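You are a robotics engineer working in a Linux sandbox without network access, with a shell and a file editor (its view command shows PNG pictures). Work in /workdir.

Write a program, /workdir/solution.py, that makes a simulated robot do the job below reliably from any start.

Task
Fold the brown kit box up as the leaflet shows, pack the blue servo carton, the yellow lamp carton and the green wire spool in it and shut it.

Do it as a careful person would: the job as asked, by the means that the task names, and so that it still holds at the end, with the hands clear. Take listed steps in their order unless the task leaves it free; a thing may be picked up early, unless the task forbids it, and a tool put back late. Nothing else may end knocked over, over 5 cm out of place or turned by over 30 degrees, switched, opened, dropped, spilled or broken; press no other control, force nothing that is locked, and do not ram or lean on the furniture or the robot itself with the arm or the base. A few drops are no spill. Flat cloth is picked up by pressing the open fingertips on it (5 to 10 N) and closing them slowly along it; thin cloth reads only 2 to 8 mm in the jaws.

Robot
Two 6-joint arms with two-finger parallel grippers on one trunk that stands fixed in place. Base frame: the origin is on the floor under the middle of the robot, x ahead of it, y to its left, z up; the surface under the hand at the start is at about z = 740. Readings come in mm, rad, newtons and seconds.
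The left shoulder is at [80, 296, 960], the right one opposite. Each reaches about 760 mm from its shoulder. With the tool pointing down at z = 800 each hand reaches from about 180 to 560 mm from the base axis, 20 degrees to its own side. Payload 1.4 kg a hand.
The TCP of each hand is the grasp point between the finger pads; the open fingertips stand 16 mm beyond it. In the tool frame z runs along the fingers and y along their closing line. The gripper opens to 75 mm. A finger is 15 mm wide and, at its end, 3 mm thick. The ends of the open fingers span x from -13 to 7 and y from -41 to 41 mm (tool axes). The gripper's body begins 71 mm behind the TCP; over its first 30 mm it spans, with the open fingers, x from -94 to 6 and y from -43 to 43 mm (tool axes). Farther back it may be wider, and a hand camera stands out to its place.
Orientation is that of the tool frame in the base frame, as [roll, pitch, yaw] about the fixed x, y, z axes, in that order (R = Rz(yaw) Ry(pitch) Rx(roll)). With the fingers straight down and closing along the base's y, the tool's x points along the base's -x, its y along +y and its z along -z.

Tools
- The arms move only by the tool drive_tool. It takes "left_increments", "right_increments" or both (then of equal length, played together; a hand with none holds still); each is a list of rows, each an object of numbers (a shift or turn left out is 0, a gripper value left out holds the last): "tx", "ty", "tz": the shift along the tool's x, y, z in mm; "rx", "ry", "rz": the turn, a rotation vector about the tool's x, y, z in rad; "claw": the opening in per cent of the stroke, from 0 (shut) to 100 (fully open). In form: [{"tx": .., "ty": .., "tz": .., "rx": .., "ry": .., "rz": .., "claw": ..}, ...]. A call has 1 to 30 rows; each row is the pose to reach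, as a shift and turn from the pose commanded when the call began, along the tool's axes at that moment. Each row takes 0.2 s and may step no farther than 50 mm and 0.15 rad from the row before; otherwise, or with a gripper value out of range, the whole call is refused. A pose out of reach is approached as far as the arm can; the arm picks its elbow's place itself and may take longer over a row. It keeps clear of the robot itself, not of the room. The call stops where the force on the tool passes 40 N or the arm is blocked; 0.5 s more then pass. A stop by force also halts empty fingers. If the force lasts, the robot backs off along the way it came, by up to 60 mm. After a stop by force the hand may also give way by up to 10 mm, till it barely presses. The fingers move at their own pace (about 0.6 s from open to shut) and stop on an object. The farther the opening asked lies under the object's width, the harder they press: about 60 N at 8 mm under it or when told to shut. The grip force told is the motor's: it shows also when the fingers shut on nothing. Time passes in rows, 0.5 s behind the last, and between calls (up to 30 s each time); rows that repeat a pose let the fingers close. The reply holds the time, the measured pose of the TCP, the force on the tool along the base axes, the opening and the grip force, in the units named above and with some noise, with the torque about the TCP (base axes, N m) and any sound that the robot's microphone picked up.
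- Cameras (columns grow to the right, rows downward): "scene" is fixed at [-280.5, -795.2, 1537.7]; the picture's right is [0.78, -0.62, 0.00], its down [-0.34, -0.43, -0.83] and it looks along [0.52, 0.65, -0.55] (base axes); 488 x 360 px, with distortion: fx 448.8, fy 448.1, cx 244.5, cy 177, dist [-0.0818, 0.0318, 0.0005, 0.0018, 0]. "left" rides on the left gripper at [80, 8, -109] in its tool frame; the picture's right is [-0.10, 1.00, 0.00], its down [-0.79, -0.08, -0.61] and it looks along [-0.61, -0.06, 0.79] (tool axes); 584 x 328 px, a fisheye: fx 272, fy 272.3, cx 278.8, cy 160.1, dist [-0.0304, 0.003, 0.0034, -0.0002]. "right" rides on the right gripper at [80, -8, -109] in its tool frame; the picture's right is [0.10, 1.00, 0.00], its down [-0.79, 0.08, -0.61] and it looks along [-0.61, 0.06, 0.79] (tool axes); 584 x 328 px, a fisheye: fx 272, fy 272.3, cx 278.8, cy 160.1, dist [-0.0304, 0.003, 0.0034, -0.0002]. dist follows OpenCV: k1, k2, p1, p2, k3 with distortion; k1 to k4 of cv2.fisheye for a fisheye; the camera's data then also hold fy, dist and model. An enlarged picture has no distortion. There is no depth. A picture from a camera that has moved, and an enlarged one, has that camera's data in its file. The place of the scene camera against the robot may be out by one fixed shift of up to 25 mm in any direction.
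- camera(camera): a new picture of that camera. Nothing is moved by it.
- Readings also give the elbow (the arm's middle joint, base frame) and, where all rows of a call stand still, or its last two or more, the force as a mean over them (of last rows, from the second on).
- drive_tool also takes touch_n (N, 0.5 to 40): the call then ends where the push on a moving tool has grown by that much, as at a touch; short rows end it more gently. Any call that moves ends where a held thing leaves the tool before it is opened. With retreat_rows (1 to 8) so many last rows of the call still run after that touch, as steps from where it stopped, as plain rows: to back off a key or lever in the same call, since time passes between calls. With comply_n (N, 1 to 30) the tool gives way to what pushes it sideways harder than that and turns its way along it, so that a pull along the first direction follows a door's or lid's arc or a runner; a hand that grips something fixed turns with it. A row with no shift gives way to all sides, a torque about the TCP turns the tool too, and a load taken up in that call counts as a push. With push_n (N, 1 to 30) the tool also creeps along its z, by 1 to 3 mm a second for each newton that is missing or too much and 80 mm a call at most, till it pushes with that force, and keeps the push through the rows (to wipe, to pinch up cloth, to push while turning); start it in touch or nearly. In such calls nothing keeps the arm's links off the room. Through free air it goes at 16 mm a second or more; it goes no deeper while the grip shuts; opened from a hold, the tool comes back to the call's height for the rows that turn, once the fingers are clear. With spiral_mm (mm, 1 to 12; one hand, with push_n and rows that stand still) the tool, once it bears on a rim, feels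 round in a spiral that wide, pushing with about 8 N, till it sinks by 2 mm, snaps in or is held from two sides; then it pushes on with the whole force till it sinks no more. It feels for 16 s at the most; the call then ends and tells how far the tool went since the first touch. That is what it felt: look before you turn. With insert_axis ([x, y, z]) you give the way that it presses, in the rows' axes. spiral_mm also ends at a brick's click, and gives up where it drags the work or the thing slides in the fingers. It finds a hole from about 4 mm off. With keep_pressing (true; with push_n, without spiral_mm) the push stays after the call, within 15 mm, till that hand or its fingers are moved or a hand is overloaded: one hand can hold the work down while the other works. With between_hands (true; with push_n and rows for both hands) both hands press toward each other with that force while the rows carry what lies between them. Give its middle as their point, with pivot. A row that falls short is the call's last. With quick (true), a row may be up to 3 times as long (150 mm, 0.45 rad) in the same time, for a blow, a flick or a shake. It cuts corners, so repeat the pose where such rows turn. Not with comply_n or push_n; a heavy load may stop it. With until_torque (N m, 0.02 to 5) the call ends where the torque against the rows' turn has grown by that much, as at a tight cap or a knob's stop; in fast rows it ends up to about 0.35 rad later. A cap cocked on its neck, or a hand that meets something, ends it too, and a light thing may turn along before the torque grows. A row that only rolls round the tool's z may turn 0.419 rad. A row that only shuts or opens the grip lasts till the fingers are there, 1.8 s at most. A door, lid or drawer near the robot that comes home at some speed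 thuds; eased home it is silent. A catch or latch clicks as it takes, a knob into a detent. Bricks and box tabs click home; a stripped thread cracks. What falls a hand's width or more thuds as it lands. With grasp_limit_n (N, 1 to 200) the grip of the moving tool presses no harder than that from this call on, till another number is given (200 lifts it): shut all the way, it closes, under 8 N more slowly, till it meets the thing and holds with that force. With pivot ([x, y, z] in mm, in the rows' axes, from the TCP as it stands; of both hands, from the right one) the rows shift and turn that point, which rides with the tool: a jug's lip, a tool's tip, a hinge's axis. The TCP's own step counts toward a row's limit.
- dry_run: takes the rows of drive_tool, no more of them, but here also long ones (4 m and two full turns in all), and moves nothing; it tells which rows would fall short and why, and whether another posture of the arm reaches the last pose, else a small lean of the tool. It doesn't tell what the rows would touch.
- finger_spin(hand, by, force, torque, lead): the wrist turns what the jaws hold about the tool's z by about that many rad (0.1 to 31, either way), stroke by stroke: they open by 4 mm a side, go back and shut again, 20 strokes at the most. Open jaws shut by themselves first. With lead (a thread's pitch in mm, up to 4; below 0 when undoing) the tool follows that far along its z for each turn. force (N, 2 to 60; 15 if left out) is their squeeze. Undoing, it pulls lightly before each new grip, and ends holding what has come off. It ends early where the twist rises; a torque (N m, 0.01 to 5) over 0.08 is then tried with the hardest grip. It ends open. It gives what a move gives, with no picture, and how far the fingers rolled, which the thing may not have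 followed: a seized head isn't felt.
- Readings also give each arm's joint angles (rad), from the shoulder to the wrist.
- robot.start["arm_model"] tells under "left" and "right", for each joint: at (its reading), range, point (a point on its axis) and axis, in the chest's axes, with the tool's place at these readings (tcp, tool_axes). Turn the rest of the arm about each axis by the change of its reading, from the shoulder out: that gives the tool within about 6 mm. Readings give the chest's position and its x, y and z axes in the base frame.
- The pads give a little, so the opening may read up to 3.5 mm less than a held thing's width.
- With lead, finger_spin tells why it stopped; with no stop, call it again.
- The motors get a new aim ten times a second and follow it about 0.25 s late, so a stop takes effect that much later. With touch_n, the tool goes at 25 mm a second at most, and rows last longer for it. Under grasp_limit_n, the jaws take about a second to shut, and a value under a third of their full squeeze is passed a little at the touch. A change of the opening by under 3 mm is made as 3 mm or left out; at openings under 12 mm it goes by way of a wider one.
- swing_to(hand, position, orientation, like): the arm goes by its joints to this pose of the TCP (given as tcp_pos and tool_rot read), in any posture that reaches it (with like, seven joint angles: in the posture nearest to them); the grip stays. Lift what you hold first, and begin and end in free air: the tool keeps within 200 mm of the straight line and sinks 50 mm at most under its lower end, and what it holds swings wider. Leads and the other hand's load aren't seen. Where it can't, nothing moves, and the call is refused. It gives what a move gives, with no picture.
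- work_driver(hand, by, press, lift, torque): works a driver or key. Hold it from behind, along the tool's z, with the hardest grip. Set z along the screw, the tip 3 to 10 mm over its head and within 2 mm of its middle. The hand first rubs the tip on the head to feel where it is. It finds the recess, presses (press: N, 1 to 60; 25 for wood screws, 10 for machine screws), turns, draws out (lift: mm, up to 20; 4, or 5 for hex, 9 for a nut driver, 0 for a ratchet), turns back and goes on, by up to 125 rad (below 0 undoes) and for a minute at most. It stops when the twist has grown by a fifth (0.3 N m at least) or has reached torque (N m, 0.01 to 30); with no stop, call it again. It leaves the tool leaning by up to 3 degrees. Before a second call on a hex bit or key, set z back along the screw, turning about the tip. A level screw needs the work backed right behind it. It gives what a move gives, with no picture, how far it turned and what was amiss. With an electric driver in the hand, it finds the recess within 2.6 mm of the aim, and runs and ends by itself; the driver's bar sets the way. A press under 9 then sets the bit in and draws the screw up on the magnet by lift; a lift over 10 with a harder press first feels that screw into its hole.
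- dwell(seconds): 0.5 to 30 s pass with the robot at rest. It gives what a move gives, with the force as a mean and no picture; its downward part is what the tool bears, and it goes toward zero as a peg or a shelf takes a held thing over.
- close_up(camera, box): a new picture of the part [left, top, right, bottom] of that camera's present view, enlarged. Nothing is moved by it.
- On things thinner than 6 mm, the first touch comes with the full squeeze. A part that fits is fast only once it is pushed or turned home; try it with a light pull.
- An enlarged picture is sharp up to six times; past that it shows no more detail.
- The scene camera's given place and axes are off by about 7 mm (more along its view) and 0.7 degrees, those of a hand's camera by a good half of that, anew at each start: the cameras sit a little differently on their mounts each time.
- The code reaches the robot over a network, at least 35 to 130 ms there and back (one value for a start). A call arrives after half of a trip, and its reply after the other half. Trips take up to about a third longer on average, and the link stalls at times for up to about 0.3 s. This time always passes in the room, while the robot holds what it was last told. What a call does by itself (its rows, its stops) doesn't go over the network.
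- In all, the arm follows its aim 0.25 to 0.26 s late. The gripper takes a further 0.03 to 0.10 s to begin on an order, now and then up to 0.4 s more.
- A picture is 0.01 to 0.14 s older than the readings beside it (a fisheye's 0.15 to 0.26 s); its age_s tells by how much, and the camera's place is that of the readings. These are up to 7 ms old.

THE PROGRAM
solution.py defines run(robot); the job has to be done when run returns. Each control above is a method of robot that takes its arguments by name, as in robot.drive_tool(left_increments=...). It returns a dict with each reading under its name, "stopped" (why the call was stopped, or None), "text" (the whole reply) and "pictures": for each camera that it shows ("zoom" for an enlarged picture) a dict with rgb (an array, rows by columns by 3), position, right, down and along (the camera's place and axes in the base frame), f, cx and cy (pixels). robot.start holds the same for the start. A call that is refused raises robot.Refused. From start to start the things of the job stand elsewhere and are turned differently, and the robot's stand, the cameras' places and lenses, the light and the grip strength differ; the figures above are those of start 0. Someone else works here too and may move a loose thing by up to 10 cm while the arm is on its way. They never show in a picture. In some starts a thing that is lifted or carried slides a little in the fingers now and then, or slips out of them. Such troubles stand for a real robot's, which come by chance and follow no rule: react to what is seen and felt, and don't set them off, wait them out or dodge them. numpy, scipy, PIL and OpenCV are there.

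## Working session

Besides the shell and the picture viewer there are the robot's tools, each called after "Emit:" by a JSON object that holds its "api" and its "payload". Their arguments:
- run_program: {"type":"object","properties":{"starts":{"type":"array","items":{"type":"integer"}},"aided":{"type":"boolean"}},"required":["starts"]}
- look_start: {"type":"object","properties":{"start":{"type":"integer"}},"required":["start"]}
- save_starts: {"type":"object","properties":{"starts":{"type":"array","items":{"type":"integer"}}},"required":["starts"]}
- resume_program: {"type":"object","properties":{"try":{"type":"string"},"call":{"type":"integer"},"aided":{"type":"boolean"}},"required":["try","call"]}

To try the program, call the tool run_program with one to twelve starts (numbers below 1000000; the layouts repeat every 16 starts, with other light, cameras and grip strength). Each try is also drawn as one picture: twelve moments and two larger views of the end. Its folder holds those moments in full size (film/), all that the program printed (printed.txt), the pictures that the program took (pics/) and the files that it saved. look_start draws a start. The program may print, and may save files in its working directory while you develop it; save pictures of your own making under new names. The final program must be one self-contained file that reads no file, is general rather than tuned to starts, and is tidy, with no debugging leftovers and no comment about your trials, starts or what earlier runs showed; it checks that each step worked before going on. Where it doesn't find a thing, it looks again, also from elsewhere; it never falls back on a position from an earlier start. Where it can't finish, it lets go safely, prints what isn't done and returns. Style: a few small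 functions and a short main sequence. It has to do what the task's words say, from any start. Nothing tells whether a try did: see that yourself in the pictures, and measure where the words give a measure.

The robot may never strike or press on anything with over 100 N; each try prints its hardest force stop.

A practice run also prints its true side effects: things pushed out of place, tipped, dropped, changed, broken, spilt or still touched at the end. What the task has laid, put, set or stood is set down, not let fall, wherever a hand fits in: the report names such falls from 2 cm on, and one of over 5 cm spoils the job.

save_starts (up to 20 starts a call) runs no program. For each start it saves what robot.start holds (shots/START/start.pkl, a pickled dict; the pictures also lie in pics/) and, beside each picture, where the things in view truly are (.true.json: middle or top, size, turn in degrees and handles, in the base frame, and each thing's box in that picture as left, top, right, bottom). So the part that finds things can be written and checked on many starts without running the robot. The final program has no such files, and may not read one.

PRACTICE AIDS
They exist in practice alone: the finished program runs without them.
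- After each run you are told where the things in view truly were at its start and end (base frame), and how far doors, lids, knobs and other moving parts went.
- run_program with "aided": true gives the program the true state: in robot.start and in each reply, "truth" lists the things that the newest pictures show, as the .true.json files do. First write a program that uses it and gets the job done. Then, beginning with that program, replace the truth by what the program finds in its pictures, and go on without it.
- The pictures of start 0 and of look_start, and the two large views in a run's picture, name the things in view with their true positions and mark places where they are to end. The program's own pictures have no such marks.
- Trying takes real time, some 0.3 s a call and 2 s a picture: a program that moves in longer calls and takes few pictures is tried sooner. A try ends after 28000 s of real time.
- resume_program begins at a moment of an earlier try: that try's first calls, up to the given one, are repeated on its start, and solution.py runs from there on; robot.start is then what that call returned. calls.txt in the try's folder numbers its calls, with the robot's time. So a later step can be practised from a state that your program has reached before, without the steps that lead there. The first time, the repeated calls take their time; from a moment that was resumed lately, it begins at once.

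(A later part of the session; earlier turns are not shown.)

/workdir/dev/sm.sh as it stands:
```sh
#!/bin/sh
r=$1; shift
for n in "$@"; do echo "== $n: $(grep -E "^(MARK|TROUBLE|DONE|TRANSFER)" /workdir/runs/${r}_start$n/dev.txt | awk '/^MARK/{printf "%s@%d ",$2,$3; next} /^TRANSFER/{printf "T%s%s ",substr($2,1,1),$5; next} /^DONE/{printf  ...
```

Emit:
{"api": "run_program", "payload": {"starts": [18,19,20,25,13,21,22,31,16,12], "aided": true}}

```text
start 18: the program ran to its end; ended at 1848 s after 838 calls; force stops 1, the hardest at 40 N; side effects: none; picture: runs/075_start18/film.png
truly, at the start (base frame, mm): brown kit box middle [414.0, -106.0, 741.0], turned -162.0 degrees; blue servo carton middle [397.0, 198.0, 751.0], turned -97.0 degrees; brown kit box inside top [414.0, -108.0, 743.0], turned -162.0 degrees; yellow lamp carton middle [583.0, 174.0, 750.0], turned 151.0 degrees; green wire spool middle [484.0, 276.0, 751.0], turned 77.0 degrees; brown kit box right side middle [303.0, -141.0, 741.0], turned to 0.0 degrees (shut 90.0, open 0.0); brown kit box right front ear middle [271.0, -38.0, 741.0], turned to -0.0 degrees (shut 90.0, open 0.0); brown kit box right back ear middle [335.0, -241.0, 741.0], turned to 0.0 degrees (shut 90.0, open 0.0); brown kit box front wall middle [382.0, -5.0, 741.0], turned to -0.0 degrees (shut 90.0, open 0.0); brown kit box wall top middle [374.0, 21.0, 741.0], turned to -0.0 degrees (shut 90.0, open 0.0); brown kit box back wall middle [446.0, -207.0, 741.0], turned to -0.0 degrees (shut 90.0, open 0.0); brown kit box inner wall middle [366.0, 47.0, 741.0], turned to 0.0 degrees (shut 90.0, open 0.0); brown kit box left side middle [524.0, -71.0, 741.0], turned to 0.0 degrees (shut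 90.0, open 0.0); brown kit box left front ear middle [492.0, 31.0, 741.0], turned to -0.0 degrees (shut 90.0, open 0.0); brown kit box right lid wing middle [376.0, -338.0, 741.0], turned to 0.0 degrees (shut 90.0, open 0.0); brown kit box left back ear middle [556.0, -172.0, 741.0], turned to 0.0 degrees (shut 90.0, open 0.0)
truly, at the end (base frame, mm): brown kit box middle [356.0, -65.0, 742.0], turned -152.0 degrees; blue servo carton middle [397.0, 198.0, 751.0], turned -97.0 degrees; brown kit box inside top [357.0, -67.0, 743.0], turned -152.0 degrees; yellow lamp carton middle [583.0, 174.0, 750.0], turned 151.0 degrees; green wire spool middle [484.0, 276.0, 751.0], turned 77.0 degrees; brown kit box left front ear middle [378.0, 35.0, 770.0], turned to 90.4 degrees (shut 90.0, open 0.0); brown kit box inner wall middle [281.0, 74.0, 751.0], turned to -0.3 degrees (shut 90.0, open 0.0); brown kit box wall top middle [293.0, 52.0, 743.0], turned to 19.2 degrees (shut 90.0, open 0.0); brown kit box front wall middle [306.0, 28.0, 742.0], turned to -0.0 degrees (shut 90.0, open 0.0); brown kit box right front ear middle [264.0, -28.0, 767.0], turned to 94.2 degrees (shut 90.0, open 0.0); brown kit box left side middle [440.0, -20.0, 765.0], turned to 80.1 degrees (shut 90.0, open 0.0); brown kit box right side middle [274.0, -109.0, 766.0], turned to 86.4 degrees (shut 90.0, open 0.0); brown kit box left back ear middle [453.0, -100.0, 770.0], turned to 93.5 degrees (shut 90.0, open 0.0); brown kit box right back ear middle [333.0, -163.0, 767.0], turned to 95.6 degrees (shut 90.0, open 0.0); brown kit box back wall middle [406.0, -159.0, 742.0], turned to -0.1 degrees (shut 90.0, open 0.0); brown kit box right lid wing middle [362.0, -300.0, 742.0], turned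 to 0.1 degrees (shut 90.0, open 0.0)
truly, parts that move: brown kit box right side turns from 90 (shut) to 0 (open) degrees: 0 at the start, 0 to 158.6 on the way, 86.4 at the end; brown kit box right front ear turns from 90 (shut) to 0 (open) degrees: -0 at the start, -71.1 to 161.1 on the way, 94.2 at the end; brown kit box right back ear turns from 90 (shut) to 0 (open) degrees: 0 at the start, -71 to 163.6 on the way, 95.6 at the end; brown kit box front wall turns from 90 (shut) to 0 (open) degrees: -0 at the start, -0.2 to 0.8 on the way, -0 at the end; brown kit box wall top turns from 90 (shut) to 0 (open) degrees: -0 at the start, -0.1 to 43.5 on the way, 19.2 at the end; brown kit box back wall turns from 90 (shut) to 0 (open) degrees: -0 at the start, -1.6 to 0.3 on the way, -0.1 at the end; brown kit box inner wall turns from 90 (shut) to 0 (open) degrees: 0 at the start, -1.2 to 13.9 on the way, -0.3 at the end; brown kit box left side turns from 90 (shut) to 0 (open) degrees: 0 at the start, 0 to 159.1 on the way, 80.1 at the end

start 19: the program ran to its end; ended at 1803 s after 811 calls; force stops 1, the hardest at 40 N; side effects: none; picture: runs/075_start19/film.png
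truly, at the start (base frame, mm): brown kit box middle [404.0, -113.0, 741.0], turned 167.0 degrees; blue servo carton middle [562.0, 172.0, 751.0], turned -151.0 degrees; brown kit box inside top [404.0, -115.0, 743.0], turned 167.0 degrees; yellow lamp carton middle [562.0, 286.0, 750.0], turned 54.0 degrees; green wire spool middle [420.0, 173.0, 751.0], turned -69.0 degrees; brown kit box right side middle [292.0, -87.0, 741.0], turned to 0.0 degrees (shut 90.0, open 0.0); brown kit box right front ear middle [317.0, 18.0, 741.0], turned to -0.0 degrees (shut 90.0, open 0.0); brown kit box right back ear middle [268.0, -189.0, 741.0], turned to 0.0 degrees (shut 90.0, open 0.0); brown kit box front wall middle [429.0, -10.0, 741.0], turned to -0.0 degrees (shut 90.0, open 0.0); brown kit box back wall middle [380.0, -216.0, 741.0], turned to -0.0 degrees (shut 90.0, open 0.0); brown kit box wall top middle [435.0, 16.0, 741.0], turned to -0.0 degrees (shut 90.0, open 0.0); brown kit box inner wall middle [441.0, 43.0, 741.0], turned to 0.0 degrees (shut 90.0, open 0.0); brown kit box right lid wing middle [254.0, -293.0, 741.0], turned to 0.0 degrees (shut 90.0, open 0.0); brown kit box lid middle [357.0, -314.0, 741.0], turned to 0.0 degrees (shut 90.0, open 0.0); brown kit box left side middle [517.0, -140.0, 741.0], turned to 0.0 degrees (shut 90.0, open 0.0); brown kit box left front ear middle [542.0, -35.0, 741.0], turned to -0.0 degrees (shut 90.0, open 0.0)
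truly, at the end (base frame, mm): brown kit box middle [408.0, -8.0, 741.0], turned 176.0 degrees; brown kit box inside top [408.0, -9.0, 743.0], turned 176.0 degrees; brown kit box back wall middle [402.0, -90.0, 766.0], turned to 87.5 degrees (shut 90.0, open 0.0); folded orange t-shirt middle [-59.0, 588.0, 771.0], turned 1.0 degrees; brown kit box wall top middle [414.0, 71.0, 789.0], turned to 93.8 degrees (shut 90.0, open 0.0); brown kit box front wall middle [414.0, 74.0, 766.0], turned to 89.4 degrees (shut 90.0, open 0.0); folded orange t-shirt middle [-62.0, 580.0, 750.0], turned -1.0 degrees; brown kit box left back ear middle [466.0, -91.0, 765.0], turned to 89.4 degrees (shut 90.0, open 0.0); brown kit box inner wall middle [414.0, 67.0, 765.0], turned to 85.3 degrees (shut 90.0, open 0.0)
truly, parts that move: brown kit box right side turns from 90 (shut) to 0 (open) degrees: 0 at the start, 0 to 160.6 on the way, 89.8 at the end; brown kit box right front ear turns from 90 (shut) to 0 (open) degrees: -0 at the start, -77.7 to 163.8 on the way, 89.6 at the end; brown kit box right back ear turns from 90 (shut) to 0 (open) degrees: 0 at the start, -77.7 to 161.7 on the way, 89.4 at the end; brown kit box front wall turns from 90 (shut) to 0 (open) degrees: -0 at the start, -0.1 to 90.6 on the way, 89.4 at the end; brown kit box back wall turns from 90 (shut) to 0 (open) degrees: -0 at the start, -0.4 to 90.7 on the way, 87.5 at the end; brown kit box wall top turns from 90 (shut) to 0 (open) degrees: -0 at the start, -0 to 98.6 on the way, 93.8 at the end; brown kit box inner wall turns from 90 (shut) to 0 (open) degrees: 0 at the start, -1.2 to 109.3 on the way, 85.3 at the end; brown kit box right lid wing turns from 90 (shut) to 0 (open) degrees: 0 at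 the start, 0 to 151.4 on the way, 87.9 at the end

start 20: the program ran to its end; ended at 1815 s after 856 calls; force stops 0; side effects: none; picture: runs/075_start20/film.png
truly, at the start (base frame, mm): brown kit box middle [353.0, -169.0, 741.0], turned 99.0 degrees; blue servo carton middle [555.0, 88.0, 751.0], turned 178.0 degrees; brown kit box inside top [351.0, -170.0, 743.0], turned 99.0 degrees; yellow lamp carton middle [606.0, -60.0, 750.0], turned -84.0 degrees; green wire spool middle [462.0, 25.0, 751.0], turned 73.0 degrees; brown kit box back wall middle [248.0, -185.0, 741.0], turned to -0.0 degrees (shut 90.0, open 0.0); brown kit box left side middle [370.0, -284.0, 741.0], turned to 0.0 degrees (shut 90.0, open 0.0); brown kit box front wall middle [457.0, -153.0, 741.0], turned to -0.0 degrees (shut 90.0, open 0.0); brown kit box left back ear middle [266.0, -299.0, 741.0], turned to 0.0 degrees (shut 90.0, open 0.0); brown kit box right side middle [335.0, -55.0, 741.0], turned to 0.0 degrees (shut 90.0, open 0.0); brown kit box wall top middle [484.0, -149.0, 741.0], turned to -0.0 degrees (shut 90.0, open 0.0); brown kit box left front ear middle [476.0, -267.0, 741.0], turned to -0.0 degrees (shut 90.0, open 0.0); brown kit box right back ear middle [231.0, -71.0, 741.0], turned to 0.0 degrees (shut 90.0, open 0.0); brown kit box inner wall middle [511.0, -145.0, 741.0], turned to 0.0 degrees (shut 90.0, open 0.0); brown kit box right front ear middle [441.0, -39.0, 741.0], turned to -0.0 degrees (shut 90.0, open 0.0); brown kit box lid middle [149.0, -201.0, 741.0], turned to 0.0 degrees (shut 90.0, open 0.0)
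truly, at the end (base frame, mm): brown kit box middle [403.0, -18.0, 741.0], turned 177.0 degrees; brown kit box inside top [403.0, -20.0, 743.0], turned 177.0 degrees; yellow lamp carton middle [359.0, -40.0, 753.0], turned -59.0 degrees; green wire spool middle [402.0, 13.0, 754.0], turned 70.0 degrees; box leaflet middle [497.0, -418.0, 873.0], turned -143.0 degrees; brown kit box right back ear middle [334.0, -93.0, 766.0], turned to 89.4 degrees (shut 90.0, open 0.0); brown kit box back wall middle [398.0, -101.0, 766.0], turned to 87.4 degrees (shut 90.0, open 0.0); brown kit box right front ear middle [345.0, 64.0, 766.0], turned to 89.6 degrees (shut 90.0, open 0.0); brown kit box wall top middle [407.0, 60.0, 789.0], turned to 90.7 degrees (shut 90.0, open 0.0); brown kit box front wall middle [408.0, 64.0, 766.0], turned to 89.4 degrees (shut 90.0, open 0.0); brown kit box inner wall middle [407.0, 56.0, 766.0], turned to 88.5 degrees (shut 90.0, open 0.0); brown kit box lid flap middle [407.0, 52.0, 768.0], turned to 86.2 degrees (shut 90.0, open 0.0); brown kit box right lid wing middle [315.0, -18.0, 770.0], turned to 87.9 degrees (shut 90.0, open 0.0)
truly, parts that move: brown kit box back wall turns from 90 (shut) to 0 (open) degrees: -0 at the start, -1.1 to 90.6 on the way, 87.4 at the end; brown kit box left side turns from 90 (shut) to 0 (open) degrees: 0 at the start, 0 to 161.1 on the way, 89.7 at the end; brown kit box front wall turns from 90 (shut) to 0 (open) degrees: -0 at the start, -0 to 90.7 on the way, 89.4 at the end; brown kit box left back ear turns from 90 (shut) to 0 (open) degrees: 0 at the start, -78.9 to 150.9 on the way, 89.4 at the end; brown kit box right side turns from 90 (shut) to 0 (open) degrees: 0 at the start, 0 to 159.8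 on the way, 89.5 at the end; brown kit box wall top turns from 90 (shut) to 0 (open) degrees: -0 at the start, -0 to 98.6 on the way, 90.7 at the end; brown kit box left front ear turns from 90 (shut) to 0 (open) degrees: -0 at the start, -78.8 to 159.3 on the way, 89.6 at the end; brown kit box right back ear turns from 90 (shut) to 0 (open) degrees: 0 at the start, -75.2 to 159.7 on the way, 89.4 at the end

start 25: the program ran to its end; ended at 2099 s after 885 calls; force stops 1, the hardest at 40 N; side effects: kit box lid is still touched; picture: runs/075_start25/film.png
truly, at the start (base frame, mm): brown kit box middle [470.0, -26.0, 741.0], turned -171.0 degrees; blue servo carton middle [461.0, 300.0, 751.0], turned 50.0 degrees; brown kit box inside top [470.0, -27.0, 743.0], turned -171.0 degrees; yellow lamp carton middle [625.0, 320.0, 750.0], turned 55.0 degrees; green wire spool middle [596.0, 184.0, 751.0], turned -4.0 degrees; brown kit box right side middle [355.0, -43.0, 741.0], turned to 0.0 degrees (shut 90.0, open 0.0); brown kit box right front ear middle [339.0, 63.0, 741.0], turned to -0.0 degrees (shut 90.0, open 0.0); brown kit box right back ear middle [372.0, -147.0, 741.0], turned to 0.0 degrees (shut 90.0, open 0.0); brown kit box front wall middle [453.0, 79.0, 741.0], turned to -0.0 degrees (shut 90.0, open 0.0); brown kit box wall top middle [449.0, 106.0, 741.0], turned to -0.0 degrees (shut 90.0, open 0.0); brown kit box back wall middle [486.0, -130.0, 741.0], turned to -0.0 degrees (shut 90.0, open 0.0); brown kit box inner wall middle [445.0, 133.0, 741.0], turned to 0.0 degrees (shut 90.0, open 0.0); brown kit box right lid wing middle [398.0, -249.0, 741.0], turned to 0.0 degrees (shut 90.0, open 0.0); brown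 kit box lid middle [502.0, -229.0, 741.0], turned to 0.0 degrees (shut 90.0, open 0.0); brown kit box left side middle [584.0, -8.0, 741.0], turned to 0.0 degrees (shut 90.0, open 0.0); brown kit box left front ear middle [567.0, 99.0, 741.0], turned to -0.0 degrees (shut 90.0, open 0.0)
truly, at the end (base frame, mm): brown kit box middle [386.0, 99.0, 741.0], turned -173.0 degrees; blue servo carton middle [427.0, 75.0, 754.0], turned -61.0 degrees; brown kit box inside top [386.0, 97.0, 743.0], turned -173.0 degrees; yellow lamp carton middle [359.0, 64.0, 753.0], turned -32.0 degrees; green wire spool middle [359.0, 140.0, 754.0], turned -93.0 degrees; brown kit box right lid wing middle [307.0, -18.0, 862.0], turned to 76.2 degrees (shut 90.0, open 0.0); brown kit box lid middle [400.0, -24.0, 856.0], turned to 25.5 degrees (shut 90.0, open 0.0); brown kit box lid flap middle [400.0, -24.0, 943.0], turned to 61.5 degrees (shut 90.0, open 0.0); brown kit box right back ear middle [330.0, 13.0, 766.0], turned to 89.0 degrees (shut 90.0, open 0.0); brown kit box back wall middle [397.0, 4.0, 761.0], turned to 53.7 degrees (shut 90.0, open 0.0); brown kit box left lid wing middle [485.0, 3.0, 862.0], turned to 88.4 degrees (shut 90.0, open 0.0); brown kit box right side middle [294.0, 88.0, 766.0], turned to 89.4 degrees (shut 90.0, open 0.0); brown kit box left back ear middle [459.0, 31.0, 766.0], turned to 95.7 degrees (shut 90.0, open 0.0); brown kit box left side middle [477.0, 110.0, 766.0], turned to 89.4 degrees (shut 90.0, open 0.0); brown kit box right front ear middle [314.0, 170.0, 766.0], turned to 89.6 degrees (shut 90.0, open 0.0); brown kit box wall top middle [377.0, 177.0, 789.0], turned to 91.0 degrees (shut 90.0, open 0.0)
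truly, parts that move: brown kit box right side turns from 90 (shut) to 0 (open) degrees: 0 at the start, 0 to 160.3 on the way, 89.4 at the end; brown kit box right front ear turns from 90 (shut) to 0 (open) degrees: -0 at the start, -76.7 to 164.1 on the way, 89.6 at the end; brown kit box right back ear turns from 90 (shut) to 0 (open) degrees: 0 at the start, -76.7 to 154.6 on the way, 89 at the end; brown kit box front wall turns from 90 (shut) to 0 (open) degrees: -0 at the start, -0.2 to 90.8 on the way, 89.4 at the end; brown kit box wall top turns from 90 (shut) to 0 (open) degrees: -0 at the start, -0 to 98.1 on the way, 91 at the end; brown kit box back wall turns from 90 (shut) to 0 (open) degrees: -0 at the start, -0.2 to 90.8 on the way, 53.7 at the end; brown kit box inner wall turns from 90 (shut) to 0 (open) degrees: 0 at the start, -0.5 to 110.7 on the way, 88.1 at the end; brown kit box right lid wing turns from 90 (shut) to 0 (open) degrees: 0 at the start, 0 to 151.6 on the way, 76.2 at the end

start 13: the program ran to its end; ended at 1968 s after 936 calls; force stops 0; side effects: none; picture: runs/075_start13/film.png
truly, at the start (base frame, mm): brown kit box middle [274.0, -165.0, 741.0], turned 140.0 degrees; blue servo carton middle [517.0, -147.0, 751.0], turned -57.0 degrees; brown kit box inside top [273.0, -166.0, 743.0], turned 140.0 degrees; yellow lamp carton middle [533.0, 35.0, 750.0], turned 95.0 degrees; green wire spool middle [473.0, -219.0, 751.0], turned -54.0 degrees; brown kit box left side middle [363.0, -239.0, 741.0], turned to 0.0 degrees (shut 90.0, open 0.0); box leaflet middle [350.0, -481.0, 873.0], turned -144.0 degrees; brown kit box left back ear middle [295.0, -320.0, 741.0], turned to 0.0 degrees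 (shut 90.0, open 0.0); brown kit box right front ear middle [254.0, -8.0, 741.0], turned to -0.0 degrees (shut 90.0, open 0.0); brown kit box left front ear middle [432.0, -157.0, 741.0], turned to -0.0 degrees (shut 90.0, open 0.0); brown kit box wall top middle [359.0, -63.0, 741.0], turned to -0.0 degrees (shut 90.0, open 0.0); brown kit box front wall middle [342.0, -84.0, 741.0], turned to -0.0 degrees (shut 90.0, open 0.0); brown kit box inner wall middle [377.0, -42.0, 741.0], turned to 0.0 degrees (shut 90.0, open 0.0); brown kit box right side middle [185.0, -91.0, 741.0], turned to 0.0 degrees (shut 90.0, open 0.0); brown kit box back wall middle [206.0, -246.0, 741.0], turned to -0.0 degrees (shut 90.0, open 0.0); brown kit box left lid wing middle [220.0, -393.0, 741.0], turned to 0.0 degrees (shut 90.0, open 0.0)
truly, at the end (base frame, mm): brown kit box middle [406.0, -2.0, 741.0], turned 170.0 degrees; brown kit box inside top [405.0, -4.0, 743.0], turned 170.0 degrees; box leaflet middle [350.0, -481.0, 873.0], turned -144.0 degrees; brown kit box right front ear middle [358.0, 86.0, 766.0], turned to 89.6 degrees (shut 90.0, open 0.0); brown kit box back wall middle [391.0, -83.0, 766.0], turned to 87.6 degrees (shut 90.0, open 0.0); brown kit box wall top middle [420.0, 75.0, 790.0], turned to 90.2 degrees (shut 90.0, open 0.0); brown kit box front wall middle [420.0, 79.0, 766.0], turned to 89.4 degrees (shut 90.0, open 0.0); brown kit box inner wall middle [419.0, 72.0, 766.0], turned to 88.9 degrees (shut 90.0, open 0.0)
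truly, parts that move: brown kit box left side turns from 90 (shut) to 0 (open) degrees: 0 at the start, 0 to 159.8 on the way, 89.4 at the end; brown kit box left back ear turns from 90 (shut) to 0 (open) degrees: 0 at the start, -75.1 to 153.3 on the way, 89.6 at the end; brown kit box right front ear turns from 90 (shut) to 0 (open) degrees: -0 at the start, -74.8 to 163.7 on the way, 89.6 at the end; brown kit box left front ear turns from 90 (shut) to 0 (open) degrees: -0 at the start, -75.1 to 157.7 on the way, 89.6 at the end; brown kit box wall top turns from 90 (shut) to 0 (open) degrees: -0 at the start, -0 to 98.7 on the way, 90.2 at the end; brown kit box front wall turns from 90 (shut) to 0 (open) degrees: -0 at the start, -0.2 to 90.7 on the way, 89.4 at the end; brown kit box inner wall turns from 90 (shut) to 0 (open) degrees: 0 at the start, -0.1 to 109.8 on the way, 88.9 at the end; brown kit box right side turns from 90 (shut) to 0 (open) degrees: 0 at the start, 0 to 159.7 on the way, 89.4 at the end

start 21: the program ran to its end; ended at 1860 s after 830 calls; force stops 1, the hardest at 40 N; side effects: none; picture: runs/075_start21/film.png
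truly, at the start (base frame, mm): brown kit box middle [356.0, -89.0, 741.0], turned 171.0 degrees; blue servo carton middle [328.0, 202.0, 751.0], turned 138.0 degrees; brown kit box inside top [355.0, -91.0, 743.0], turned 171.0 degrees; yellow lamp carton middle [437.0, 217.0, 750.0], turned 152.0 degrees; green wire spool middle [551.0, 123.0, 751.0], turned -78.0 degrees; brown kit box inner wall middle [382.0, 69.0, 741.0], turned to 0.0 degrees (shut 90.0, open 0.0); brown kit box back wall middle [338.0, -194.0, 741.0], turned to -0.0 degrees (shut 90.0, open 0.0); brown kit box right side middle [241.0, -70.0, 741.0], turned to 0.0 degrees (shut 90.0, open 0.0); brown kit box wall top middle [377.0, 42.0, 741.0], turned to -0.0 degrees (shut 90.0, open 0.0); brown kit box right back ear middle [224.0, -174.0, 741.0], turned to 0.0 degrees (shut 90.0, open 0.0); brown kit box front wall middle [373.0, 15.0, 741.0], turned to -0.0 degrees (shut 90.0, open 0.0); brown kit box right front ear middle [259.0, 36.0, 741.0], turned to -0.0 degrees (shut 90.0, open 0.0); brown kit box left side middle [470.0, -108.0, 741.0], turned to 0.0 degrees (shut 90.0, open 0.0); brown kit box left back ear middle [452.0, -212.0, 741.0], turned to 0.0 degrees (shut 90.0, open 0.0); brown kit box lid middle [322.0, -293.0, 741.0], turned to 0.0 degrees (shut 90.0, open 0.0); brown kit box right lid wing middle [217.0, -279.0, 741.0], turned to 0.0 degrees (shut 90.0, open 0.0)
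truly, at the end (base frame, mm): brown kit box middle [412.0, -15.0, 741.0], turned 174.0 degrees; brown kit box inside top [412.0, -17.0, 743.0], turned 174.0 degrees; brown kit box right back ear middle [340.0, -87.0, 766.0], turned to 89.5 degrees (shut 90.0, open 0.0); brown kit box back wall middle [404.0, -97.0, 766.0], turned to 87.5 degrees (shut 90.0, open 0.0); brown kit box right front ear middle [358.0, 69.0, 766.0], turned to 89.6 degrees (shut 90.0, open 0.0); brown kit box wall top middle [420.0, 63.0, 790.0], turned to 83.1 degrees (shut 90.0, open 0.0); brown kit box front wall middle [420.0, 66.0, 766.0], turned to 89.4 degrees (shut 90.0, open 0.0); brown kit box inner wall middle [420.0, 59.0, 767.0], turned to 96.0 degrees (shut 90.0, open 0.0)
truly, parts that move: brown kit box inner wall turns from 90 (shut) to 0 (open) degrees: 0 at the start, -0.4 to 110 on the way, 96 at the end; brown kit box back wall turns from 90 (shut) to 0 (open) degrees: -0 at the start, -1.1 to 90.6 on the way, 87.5 at the end; brown kit box right side turns from 90 (shut) to 0 (open) degrees: 0 at the start, 0 to 160 on the way, 89.5 at the end; brown kit box wall top turns from 90 (shut) to 0 (open) degrees: -0 at the start, -0 to 98.2 on the way, 83.1 at the end; brown kit box right back ear turns from 90 (shut) to 0 (open) degrees: 0 at the start, -75.6 to 160.9 on the way, 89.5 at the end; brown kit box front wall turns from 90 (shut) to 0 (open) degrees: -0 at the start, -0.2 to 90.7 on the way, 89.4 at the end; brown kit box right front ear turns from 90 (shut) to 0 (open) degrees: -0 at the start, -75.7 to 159.9 on the way, 89.6 at the end; brown kit box left side turns from 90 (shut) to 0 (open) degrees: 0 at the start, 0 to 160.4 on the way, 89.9 at the end

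start 22: the program ran to its end; ended at 1506 s after 664 calls; force stops 0; side effects: none; picture: runs/075_start22/film.png
truly, at the start (base frame, mm): brown kit box middle [330.0, 0.0, 741.0], turned 154.0 degrees; blue servo carton middle [562.0, 170.0, 751.0], turned 124.0 degrees; brown kit box inside top [329.0, -1.0, 743.0], turned 154.0 degrees; yellow lamp carton middle [436.0, 298.0, 750.0], turned -97.0 degrees; green wire spool middle [446.0, 217.0, 751.0], turned -89.0 degrees; brown kit box back wall middle [283.0, -95.0, 741.0], turned to -0.0 degrees (shut 90.0, open 0.0); brown kit box right back ear middle [180.0, -43.0, 741.0], turned to 0.0 degrees (shut 90.0, open 0.0); brown kit box right side middle [226.0, 51.0, 741.0], turned to 0.0 degrees (shut 90.0, open 0.0); brown kit box inner wall middle [401.0, 144.0, 741.0], turned to 0.0 degrees (shut 90.0, open 0.0); brown kit box right front ear middle [274.0, 148.0, 741.0], turned to -0.0 degrees (shut 90.0, open 0.0); brown kit box lid middle [238.0, -185.0, 741.0], turned to 0.0 degrees (shut 90.0, open 0.0); brown kit box right lid wing middle [143.0, -141.0, 741.0], turned to 0.0 degrees (shut 90.0, open 0.0); brown kit box wall top middle [389.0, 119.0, 741.0], turned to -0.0 degrees (shut 90.0, open 0.0); brown kit box left back ear middle [387.0, -145.0, 741.0], turned to 0.0 degrees (shut 90.0, open 0.0); brown kit box left side middle [434.0, -51.0, 741.0], turned to 0.0 degrees (shut 90.0, open 0.0); brown kit box front wall middle [377.0, 95.0, 741.0], turned to -0.0 degrees (shut 90.0, open 0.0)
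truly, at the end (base frame, mm): brown kit box middle [396.0, 5.0, 741.0], turned 167.0 degrees; blue servo carton middle [539.0, 445.0, 751.0], turned 177.0 degrees; brown kit box inside top [396.0, 3.0, 743.0], turned 167.0 degrees; yellow lamp carton middle [437.0, 433.0, 750.0], turned -95.0 degrees; green wire spool middle [337.0, 414.0, 751.0], turned -92.0 degrees; brown kit box wall top middle [415.0, 81.0, 789.0], turned to 91.3 degrees (shut 90.0, open 0.0); brown kit box right side middle [307.0, 26.0, 766.0], turned to 89.8 degrees (shut 90.0, open 0.0); brown kit box right back ear middle [316.0, -54.0, 766.0], turned to 95.8 degrees (shut 90.0, open 0.0); brown kit box inner wall middle [414.0, 77.0, 766.0], turned to 87.9 degrees (shut 90.0, open 0.0); brown kit box front wall middle [416.0, 84.0, 766.0], turned to 89.4 degrees (shut 90.0, open 0.0); brown kit box right front ear middle [354.0, 95.0, 766.0], turned to 89.6 degrees (shut 90.0, open 0.0); brown kit box left back ear middle [440.0, -87.0, 765.0], turned to 89.2 degrees (shut 90.0, open 0.0); brown kit box left side middle [485.0, -17.0, 766.0], turned to 91.4 degrees (shut 90.0, open 0.0); brown kit box back wall middle [372.0, -98.0, 742.0], turned to 0.2 degrees (shut 90.0, open 0.0); brown kit box left front ear middle [475.0, 66.0, 765.0], turned to 89.6 degrees (shut 90.0, open 0.0); brown kit box lid middle [348.0, -196.0, 742.0], turned to -0.2 degrees (shut 90.0, open 0.0)
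truly, parts that move: brown kit box back wall turns from 90 (shut) to 0 (open) degrees: -0 at the start, -0.3 to 7.3 on the way, 0.2 at the end; brown kit box right back ear turns from 90 (shut) to 0 (open) degrees: 0 at the start, -72.4 to 164.2 on the way, 95.8 at the end; brown kit box right side turns from 90 (shut) to 0 (open) degrees: 0 at the start, 0 to 159 on the way, 89.8 at the end; brown kit box inner wall turns from 90 (shut) to 0 (open) degrees: 0 at the start, -0.3 to 111.2 on the way, 87.9 at the end; brown kit box right front ear turns from 90 (shut) to 0 (open) degrees: -0 at the start, -72.5 to 159.3 on the way, 89.6 at the end; brown kit box lid turns from 90 (shut) to 0 (open) degrees: 0 at the start, -0.5 to 7.5 on the way, -0.2 at the end; brown kit box right lid wing turns from 90 (shut) to 0 (open) degrees: 0 at the start, 0 to 0.4 on the way, 0.3 at the end; brown kit box wall top turns from 90 (shut) to 0 (open) degrees: -0 at the start, -0.1 to 98.5 on the way, 91.3 at the end

start 31: the program ran to its end; ended at 1594 s after 733 calls; force stops 0; side effects: none; picture: runs/075_start31/film.png
truly, at the start (base frame, mm): brown kit box middle [453.0, 22.0, 741.0], turned 148.0 degrees; blue servo carton middle [695.0, 236.0, 751.0], turned 115.0 degrees; brown kit box inside top [452.0, 21.0, 743.0], turned 148.0 degrees; yellow lamp carton middle [394.0, 254.0, 750.0], turned -171.0 degrees; green wire spool middle [523.0, 308.0, 751.0], turned -109.0 degrees; brown kit box right back ear middle [300.0, -5.0, 741.0], turned to 0.0 degrees (shut 90.0, open 0.0); brown kit box right lid wing middle [253.0, -99.0, 741.0], turned to 0.0 degrees (shut 90.0, open 0.0); brown kit box back wall middle [397.0, -67.0,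 741.0], turned to -0.0 degrees (shut 90.0, open 0.0); brown kit box right side middle [355.0, 84.0, 741.0], turned to 0.0 degrees (shut 90.0, open 0.0); brown kit box lid middle [344.0, -152.0, 741.0], turned to 0.0 degrees (shut 90.0, open 0.0); brown kit box right front ear middle [413.0, 175.0, 741.0], turned to -0.0 degrees (shut 90.0, open 0.0); brown kit box lid flap middle [292.0, -234.0, 741.0], turned to 0.0 degrees (shut 90.0, open 0.0); brown kit box left back ear middle [495.0, -128.0, 741.0], turned to 0.0 degrees (shut 90.0, open 0.0); brown kit box left lid wing middle [431.0, -211.0, 741.0], turned to 0.0 degrees (shut 90.0, open 0.0); brown kit box front wall middle [510.0, 112.0, 741.0], turned to -0.0 degrees (shut 90.0, open 0.0); brown kit box left side middle [551.0, -39.0, 741.0], turned to 0.0 degrees (shut 90.0, open 0.0)
truly, at the end (base frame, mm): brown kit box middle [410.0, -14.0, 741.0], turned 175.0 degrees; brown kit box inside top [409.0, -15.0, 743.0], turned 175.0 degrees; brown kit box right back ear middle [338.0, -86.0, 766.0], turned to 89.4 degrees (shut 90.0, open 0.0); brown kit box back wall middle [402.0, -96.0, 766.0], turned to 87.4 degrees (shut 90.0, open 0.0); folded orange t-shirt middle [-9.0, 638.0, 771.0], turned 1.0 degrees; brown kit box wall top middle [417.0, 64.0, 790.0], turned to 88.5 degrees (shut 90.0, open 0.0); brown kit box front wall middle [417.0, 68.0, 766.0], turned to 89.4 degrees (shut 90.0, open 0.0); brown kit box inner wall middle [416.0, 61.0, 766.0], turned to 90.7 degrees (shut 90.0, open 0.0)
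truly, parts that move: brown kit box right back ear turns from 90 (shut) to 0 (open) degrees: 0 at the start, -74.8 to 161.4 on the way, 89.4 at the end; brown kit box right lid wing turns from 90 (shut) to 0 (open) degrees: 0 at the start, 0 to 151.7 on the way, 88.7 at the end; brown kit box back wall turns from 90 (shut) to 0 (open) degrees: -0 at the start, -0.2 to 90.5 on the way, 87.4 at the end; brown kit box right side turns from 90 (shut) to 0 (open) degrees: 0 at the start, 0 to 159.7 on the way, 89.4 at the end; brown kit box lid turns from 90 (shut) to 0 (open) degrees: 0 at the start, -0.2 to 93.6 on the way, 93.6 at the end; brown kit box right front ear turns from 90 (shut) to 0 (open) degrees: -0 at the start, -74.8 to 159.9 on the way, 89.6 at the end; brown kit box lid flap turns from 90 (shut) to 0 (open) degrees: 0 at the start, 0 to 117.3 on the way, 86.1 at the end; brown kit box left back ear turns from 90 (shut) to 0 (open) degrees: 0 at the start, -67 to 150 on the way, 89.4 at the end

start 16: the program ran to its end; ended at 1631 s after 758 calls; force stops 1, the hardest at 40 N; side effects: none; picture: runs/075_start16/film.png
truly, at the start (base frame, mm): brown kit box middle [432.0, -23.0, 741.0], turned 163.0 degrees; blue servo carton middle [386.0, 298.0, 751.0], turned 152.0 degrees; brown kit box inside top [432.0, -25.0, 743.0], turned 163.0 degrees; yellow lamp carton middle [528.0, 266.0, 750.0], turned -165.0 degrees; green wire spool middle [699.0, 191.0, 751.0], turned -28.0 degrees; brown kit box right back ear middle [290.0, -89.0, 741.0], turned to 0.0 degrees (shut 90.0, open 0.0); brown kit box right side middle [322.0, 11.0, 741.0], turned to 0.0 degrees (shut 90.0, open 0.0); brown kit box right lid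 wing middle [269.0, -192.0, 741.0], turned to 0.0 degrees (shut 90.0, open 0.0); brown kit box right front ear middle [354.0, 114.0, 741.0], turned to -0.0 degrees (shut 90.0, open 0.0); brown kit box back wall middle [400.0, -124.0, 741.0], turned to -0.0 degrees (shut 90.0, open 0.0); brown kit box inner wall middle [480.0, 129.0, 741.0], turned to 0.0 degrees (shut 90.0, open 0.0); brown kit box lid middle [370.0, -220.0, 741.0], turned to 0.0 degrees (shut 90.0, open 0.0); brown kit box wall top middle [472.0, 104.0, 741.0], turned to -0.0 degrees (shut 90.0, open 0.0); brown kit box front wall middle [464.0, 77.0, 741.0], turned to -0.0 degrees (shut 90.0, open 0.0); brown kit box lid flap middle [342.0, -312.0, 741.0], turned to 0.0 degrees (shut 90.0, open 0.0); brown kit box left back ear middle [511.0, -158.0, 741.0], turned to 0.0 degrees (shut 90.0, open 0.0)
truly, at the end (base frame, mm): brown kit box middle [406.0, -17.0, 741.0], turned 174.0 degrees; brown kit box inside top [406.0, -19.0, 743.0], turned 174.0 degrees; folded orange t-shirt middle [-9.0, 588.0, 771.0], turned 1.0 degrees; brown kit box right back ear middle [334.0, -88.0, 766.0], turned to 89.4 degrees (shut 90.0, open 0.0); folded orange t-shirt middle [-12.0, 580.0, 750.0], turned -1.0 degrees; brown kit box back wall middle [398.0, -99.0, 766.0], turned to 87.4 degrees (shut 90.0, open 0.0); brown kit box wall top middle [414.0, 61.0, 789.0], turned to 93.7 degrees (shut 90.0, open 0.0); brown kit box front wall middle [414.0, 65.0, 766.0], turned to 89.4 degrees (shut 90.0, open 0.0); brown kit box inner wall middle [414.0, 57.0, 765.0], turned to 85.4 degrees (shut 90.0, open 0.0)
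truly, parts that move: brown kit box right back ear turns from 90 (shut) to 0 (open) degrees: 0 at the start, -73.6 to 164.6 on the way, 89.4 at the end; brown kit box right side turns from 90 (shut) to 0 (open) degrees: 0 at the start, 0 to 159.4 on the way, 89.7 at the end; brown kit box right lid wing turns from 90 (shut) to 0 (open) degrees: 0 at the start, 0 to 147.7 on the way, 87.8 at the end; brown kit box right front ear turns from 90 (shut) to 0 (open) degrees: -0 at the start, -73.7 to 163.1 on the way, 90 at the end; brown kit box back wall turns from 90 (shut) to 0 (open) degrees: -0 at the start, -1.6 to 90.5 on the way, 87.4 at the end; brown kit box inner wall turns from 90 (shut) to 0 (open) degrees: 0 at the start, -0.9 to 111 on the way, 85.4 at the end; brown kit box lid turns from 90 (shut) to 0 (open) degrees: 0 at the start, -0.6 to 93.6 on the way, 93.6 at the end; brown kit box wall top turns from 90 (shut) to 0 (open) degrees: -0 at the start, -0 to 98.5 on the way, 93.7 at the end

start 12: the program ran to its end; ended at 1875 s after 877 calls; force stops 0; side effects: none; picture: runs/075_start12/film.png
truly, at the start (base frame, mm): brown kit box middle [358.0, -133.0, 741.0], turned -166.0 degrees; blue servo carton middle [625.0, 207.0, 751.0], turned -106.0 degrees; brown kit box inside top [358.0, -135.0, 743.0], turned -166.0 degrees; yellow lamp carton middle [576.0, 294.0, 750.0], turned -143.0 degrees; green wire spool middle [429.0, 101.0, 751.0], turned -101.0 degrees; brown kit box front wall middle [333.0, -30.0, 741.0], turned to -0.0 degrees (shut 90.0, open 0.0); brown kit box wall top middle [326.0, -4.0, 741.0], turned to -0.0 degrees (shut 90.0, open 0.0); brown kit box inner wall middle [320.0, 23.0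, 741.0], turned to 0.0 degrees (shut 90.0, open 0.0); brown kit box right front ear middle [220.0, -56.0, 741.0], turned to -0.0 degrees (shut 90.0, open 0.0); brown kit box right side middle [245.0, -160.0, 741.0], turned to 0.0 degrees (shut 90.0, open 0.0); brown kit box left front ear middle [445.0, -1.0, 741.0], turned to -0.0 degrees (shut 90.0, open 0.0); brown kit box left side middle [470.0, -106.0, 741.0], turned to 0.0 degrees (shut 90.0, open 0.0); brown kit box back wall middle [383.0, -236.0, 741.0], turned to -0.0 degrees (shut 90.0, open 0.0); brown kit box right back ear middle [271.0, -262.0, 741.0], turned to 0.0 degrees (shut 90.0, open 0.0); brown kit box left back ear middle [495.0, -208.0, 741.0], turned to 0.0 degrees (shut 90.0, open 0.0); brown kit box lid middle [407.0, -333.0, 741.0], turned to 0.0 degrees (shut 90.0, open 0.0)
truly, at the end (base frame, mm): brown kit box middle [401.0, -44.0, 741.0], turned -179.0 degrees; blue servo carton middle [440.0, -73.0, 754.0], turned -141.0 degrees; brown kit box inside top [401.0, -46.0, 743.0], turned -179.0 degrees; yellow lamp carton middle [363.0, -73.0, 753.0], turned 132.0 degrees; brown kit box right back ear middle [338.0, -124.0, 766.0], turned to 89.4 degrees (shut 90.0, open 0.0); brown kit box back wall middle [403.0, -127.0, 766.0], turned to 87.5 degrees (shut 90.0, open 0.0); brown kit box left back ear middle [468.0, -122.0, 766.0], turned to 89.5 degrees (shut 90.0, open 0.0); brown kit box right lid wing middle [314.0, -51.0, 769.0], turned to 88.7 degrees (shut 90.0, open 0.0); brown kit box right side middle [310.0, -46.0, 766.0], turned to 89.6 degrees (shut 90.0, open 0.0); folded orange t-shirt middle [-59.0, 588.0, 771.0], turned 1.0 degrees; brown kit box lid middle [402.0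, -51.0, 787.0], turned to 94.0 degrees (shut 90.0, open 0.0); folded orange t-shirt middle [-63.0, 580.0, 750.0], turned -1.0 degrees; brown kit box wall top middle [400.0, 34.0, 790.0], turned to 90.3 degrees (shut 90.0, open 0.0)
truly, parts that move: brown kit box front wall turns from 90 (shut) to 0 (open) degrees: -0 at the start, -0.5 to 90.7 on the way, 89.4 at the end; brown kit box wall top turns from 90 (shut) to 0 (open) degrees: -0 at the start, -0 to 98.7 on the way, 90.3 at the end; brown kit box inner wall turns from 90 (shut) to 0 (open) degrees: 0 at the start, -0.3 to 110.1 on the way, 88.8 at the end; brown kit box right front ear turns from 90 (shut) to 0 (open) degrees: -0 at the start, -76.7 to 161.7 on the way, 90 at the end; brown kit box right side turns from 90 (shut) to 0 (open) degrees: 0 at the start, 0 to 160.3 on the way, 89.6 at the end; brown kit box left front ear turns from 90 (shut) to 0 (open) degrees: -0 at the start, -73.9 to 157 on the way, 89.6 at the end; brown kit box left side turns from 90 (shut) to 0 (open) degrees: 0 at the start, 0 to 159.5 on the way, 89.5 at the end; brown kit box back wall turns from 90 (shut) to 0 (open) degrees: -0 at the start, -0.2 to 90.7 on the way, 87.5 at the end
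```

```bash
cd /workdir/dev; ./sm.sh 075 18 19 20 25 13 21 22 31 16 12
```

```text
== 18: surveyed@86 sides@676 [lifting the inner wall] [lifting the inner wall] [lifting the inner wall] [lifting the inner wall] [lifting the inner wall] [locking the front wall] end@1848 
== 19: surveyed@90 sides@352 pried@936 front@1113 raised@1247 wings@1562 Tb-1.22 Ty-0.76 Tg0.52 packed@1735 DONE end@1803 
== 20: surveyed@81 sides@257 Tg-inf Tb-inf Ty-4.47 Tg-inf Tb-3.02 Ty-6.24 Tg-inf Tg-3.84 Ty-6.49 Ty-3.75 Tg-inf pried@914 front@1053 raised@1201 wings@1514 Tb-1.74 Ty-1.56 Ty-1.47 Tg0.46 packed@1750 DONE end@1814 
== 25: surveyed@92 sides@442 pried@846 front@1004 raised@1142 wings@1445 Tb-1.66 Ty-0.66 Tg-0.02 packed@1600 [the holding hand came down on something] [it found no way there; nothing moved] [the box cannot be made out] [the box cannot be made out] [the work is out of reach] [shutting the lid] end@2098 
== 13: surveyed@81 Ty-0.88 Tb-0.13 Tg-1.54 sides@418 pried@977 front@1071 raised@1394 wings@1665 Tb-inf Tb-3.96 Tb-inf Tb-3.52 Tb-3.15 Ty-2.8 Tg-0.57 packed@1862 DONE end@1968 
== 21: surveyed@89 Ty0.57 Tg0.15 Tb0.15 sides@483 pried@1052 front@1165 raised@1301 wings@1625 Tb-2.24 Ty-0.46 Tg-0.56 packed@1790 DONE end@1860 
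== 22: surveyed@93 Tg0.54 [the work is out of reach] [the work is out of reach] Tb0.07 Ty-0.31 sides@600 pried@1091 front@1195 [raising the back wall] end@1505 
== 31: surveyed@88 sides@338 pried@757 front@905 raised@1039 wings@1349 Tb-2.25 Tb-2.4 Ty-0.51 Ty-0.33 Tg0.57 packed@1533 DONE end@1594 
== 16: surveyed@89 sides@358 pried@836 front@973 raised@1093 wings@1414 Tb-1.92 Ty-0.35 Tg-1.24 packed@1568 DONE end@1631 
== 12: surveyed@87 sides@386 pried@1070 front@1225 raised@1354 wings@1644 Tb-1.58 Ty-0.84 Tg0.42 packed@1805 DONE end@1874 
```

```bash
cd /workdir/runs; awk '/MARK sides/{f=1} f' 075_start18/dev.txt | cut -c1-170 | grep -v "^     \. \[" | sed -n '1,140p'
```

```text
MARK sides 676.6 (386,-68,144) rs89 rfe-37 rbe-35 ls93 lfe-37 lbe-37
PUSH left back ear
  plan (386,-68,144) -0.08 right way None
    see62 l t683 188/12 (386,-67,144)  | true (389,-67,144) lfe-73 
  hold left [ 63.5 -46.7   6.4] [0.0, 0.34, -0.94]
    see63 r t690 141/28 (384,-66,144)  | true (389,-67,144)  | amiss b
  work right [[0.99, 0.0, 0.14], [0.14, -0.06, -0.99], [-131.82, 95.04, 61.14]]
     . held   ls85 lbe145
    see64 r t716 141/4 (385,-67,144) ls85 lbe84 | true (389,-67,144)  
PUSH left back ear
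  plan (385,-67,144) -0.02 right way None
    see65 l t724 150/18 (384,-67,144)  | true (389,-67,144)  
  hold left [ 50.3 -39.9   5.6] [-0.01, 0.16, -0.99]
    see66 r t734 211/10 (385,-66,144)  | true (389,-67,144)  
  work right [[-0.86, 0.27, -0.44], [0.31, -0.4, -0.86], [-68.37, 111.29, 57.31]]
     . held   lbe159
    see67 r t759 249/11 (385,-66,144) ls81 lbe93 | true (389,-67,144)  
PUSH right front ear
  plan (385,-66,144) 0.68 left way None
    see68 r t772 139/2 (384,-66,144)  | true (389,-67,144)  
  hold right [-26.9  47.2   0.3] [-0.0, -0.17, -0.99]
    see69 l t778 121/9 (385,-69,144)  | true (389,-67,144)  
  work left [[-0.29, 0.89, 0.34], [-0.1, 0.33, -0.94], [141.09, -88.09, 47.48]]
     . held   rs85 rfe161
    see70 l t807 154/14 (384,-69,144) rs84 rfe96 | true (389,-67,144)  
PUSH right back ear
  plan (384,-69,144) -inf None way [[403.0, -49.0, 199.0]]
SLIDE [19. 20. 55.] right side right 0.93
    see71 r t826 125/15 (385,-69,144)  | true (389,-67,144)  
     . pinched right side [ 8.9  3.4 -4.7] [-0.07, 0.02, -1.0] w2  
     . carried w2  
    see72 r t838 162/13 (404,-47,199)  | true (407,-47,199)  
  plan (404,-47,199) -0.03 right way None
    see73 l t850 197/32 (403,-47,198)  | true (407,-47,199)  
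  hold left [ 46.9 -36.5   3.9] [-0.0, 0.18, -0.98]
    see74 r t857 121/3 (403,-46,198)  | true (407,-47,199)  
  work right [[0.22, -0.86, 0.46], [-0.18, -0.5, -0.85], [152.61, 80.65, 42.12]]
     . held   rs82 rbe164
    see75 r t886 234/13 (402,-46,198) rs80 rbe97 | true (407,-47,199)  
PUSH left front ear
  plan (402,-46,198) -0.72 left way [[357.0, -78.0, 207.0]]
SLIDE [-45. -32.   8.] right side left 0.76
    see76 l t914 127/16 (404,-47,198)  | true (407,-47,199)  
     . pinched right side [ 9.8 33.8 -2.8] [-0.05, 0.31, -0.95] w2  rs87
     . carried w2  rs86
    see77 l t927 190/8 (360,-74,207) rs85 | true (364,-76,207)  
  plan (360,-74,207) 0.23 left way None
    see78 r t938 189/5 (359,-75,207)  | true (364,-76,207)  
  hold right [ 3.6 28.8  1.1] [-0.29, -0.17, -0.94]
    see79 l t945 145/26 (359,-77,207)  | true (364,-76,207)  | amiss l
  work left [[0.72, -0.7, -0.04], [0.38, 0.43, -0.82], [-145.47, -95.74, 50.21]]
     . held   ls80 lfe155
    see80 l t973 116/9 (357,-76,206) ls81 | true (364,-76,207)  
PRY inner wall
  plan (357,-76,206) -0.02 left way None
    see81 l t991 105/3 (361,-76,207)  | true (364,-76,207)  
  along -13.333333333333336 lean 12 side 1 tilt 21
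     . squeezed w66  wt1
     . tilted w56  wt17 iw14
    see82 l t1008 191/38 (361,-74,207) wt-2 bw4 l-5 rfe93 rbe100 | true (363,-75,207) wt2 bw-0 l-0 | amiss l
PRY inner wall
  plan (361,-74,207) 0.21 left way None
    see83 l t1014 111/1 (361,-75,207)  | true (363,-75,207) wt2 bw-0 l-0 
  along -20.0 lean 6 side 1 tilt 21
     . squeezed w66  wt2 iw-1 bw-0 l-0
     . tilted w48  wt15 iw14 bw-0 l-0
    see84 l t1031 200/47 (361,-76,207) wt-1 | true (363,-76,207) bw0 l-0 | amiss l
PRY inner wall
  plan (361,-76,207) 0.24 left way None
    see85 l t1036 108/3 (361,-77,207)  | true (363,-76,207) bw0 l-0 
  along -20.0 lean 6 side 1 tilt 21
     . squeezed w67  wt3 iw-1 bw-0 l-0 rlw0
     . tilted w59  wt20 iw13 bw-0 l-0 rlw0
    see86 l t1052 237/25 (360,-75,207) wt2 | true (363,-75,207) bw-0 l-0 
PRY inner wall
  plan (360,-75,207) 0.05 left way None
    see87 l t1056 110/1 (360,-76,207)  | true (363,-75,207) bw-0 l-0 
  along -20.0 lean 6 side 1 tilt 21
     . squeezed w67  wt4 iw-1 bw-0 l-0
     . tilted w60  wt21 iw13 bw-0 l-0
    see88 l t1072 177/17 (359,-74,207) wt2 | true (362,-75,207) bw-0 l0 | amiss l
PRY inner wall
  plan (359,-74,207) 0.03 left way None
    see89 l t1077 111/0 (360,-74,207)  | true (362,-75,207) bw-0 l0 
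  along -20.0 lean 6 side 1 tilt 21
     . squeezed w66  wt5 iw-1 bw-0 l0 rlw0 lbe94
     . tilted w59  wt21 iw13 bw-0 l0 rlw0 lbe94
    see90 l t1092 190/15 (359,-75,207) wt2 | true (362,-74,207) wt5 bw-0 l0 
PRY inner wall
  plan (359,-75,207) 0.07 left way None
    see91 l t1096 112/1 (360,-74,207)  | true (362,-74,207) wt5 bw-0 l0 rlw0 
  along -20.0 lean 6 side 1 tilt 21
     . squeezed w66  wt6 bw-0 l0 rlw0
     . tilted w63  wt24 iw13 bw-0 l0 rlw0
    see92 l t1112 246/35 (361,-77,208) wt5 | true (363,-78,208) bw-0 l0 | amiss l
PRY inner wall
  plan (361,-77,208) 0.09 left way None
    see93 l t1116 112/0 (361,-78,207)  | true (363,-78,208) bw-0 l0 
  along -20.0 lean 6 side 1 tilt 21
     . squeezed w66  iw-1 bw-0 l0 rlw0
     . tilted w59  wt23 iw12 bw-0 l0 rlw0
    see94 l t1132 180/28 (360,-78,207) wt4 | true (363,-78,208) bw-0 l0 | amiss l
PRY inner wall
  plan (360,-78,207) 0.14 left way None
    see95 l t1137 115/0 (360,-79,207)  | true (363,-78,208) bw-0 l0 
  along -20.0 lean 6 side 1 tilt 21
     . squeezed w64  wt7 iw-1 bw-0 l0 rlw0 lbe94
     . tilted w59  wt24 iw12 bw-0 l0 rlw0 lbe94
    see96 l t1154 150/20 (360,-78,207) wt4 | true (363,-77,208) wt7 bw-0 l0 
TROUBLE lifting the inner wall
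    see97 r t1164 157/4 (358,-77,207) rfe97 lbe94 | true (363,-77,208) wt7 
PRY inner wall
  plan (358,-77,207) 0.07 left way None
    see98 l t1172 108/1 (359,-78,207)  | true (363,-77,208) wt7 
  along -13.333333333333336 lean 12 side 1 tilt 21
     . squeezed w68  wt8 iw-1 bw-0
     . tilted w61  wt25 iw13 bw-0
    see99 l t1187 248/51 (359,-75,208) wt5 rs89 | true (362,-76,208) l0 | amiss l
PRY inner wall
  plan (359,-75,208) 0.12 left way None
    see100 l t1192 114/1 (360,-76,207)  | true (362,-76,208)  
  along -20.0 lean 6 side 1 tilt 28
     . squeezed w66  wt8 bw-0 l0 rlw0
     . tilted w57  wt32 iw14 bw-0 l0 rlw0
    see101 l t1209 229/51 (360,-75,208) wt7 | true (362,-75,208) l0 | amiss l
PRY inner wall
  plan (360,-75,208) 0.14 left way None
    see102 l t1213 116/2 (359,-76,207)  | true (362,-75,208) rlw0 
  along -20.0 lean 6 side 1 tilt 21
     . squeezed w63  wt10 bw-0 l0 rlw0
     . tilted w59  wt28 iw10 bw-0 l0 rlw0
    see103 l t1230 169/25 (363,-76,207) wt6 ls83 | true (362,-75,208) wt11 bw-0 l0 
PRY inner wall
  plan (363,-76,207) 0.09 left way None
    see104 l t1235 100/11 (361,-76,207)  | true (362,-75,208) wt11 bw-0 l0 
  along -6.666666666666668 lean 12 side 1 tilt 21
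     . squeezed w67  wt11 bw-0 l0 rbe96 ls80
     . tilted w61  wt30 iw12 bw-0 l0 rbe96 ls80
    see105 l t1251 233/30 (359,-74,208) wt8 ls79 | true (361,-75,208) bw-0 l0 | amiss l
PRY inner wall
```

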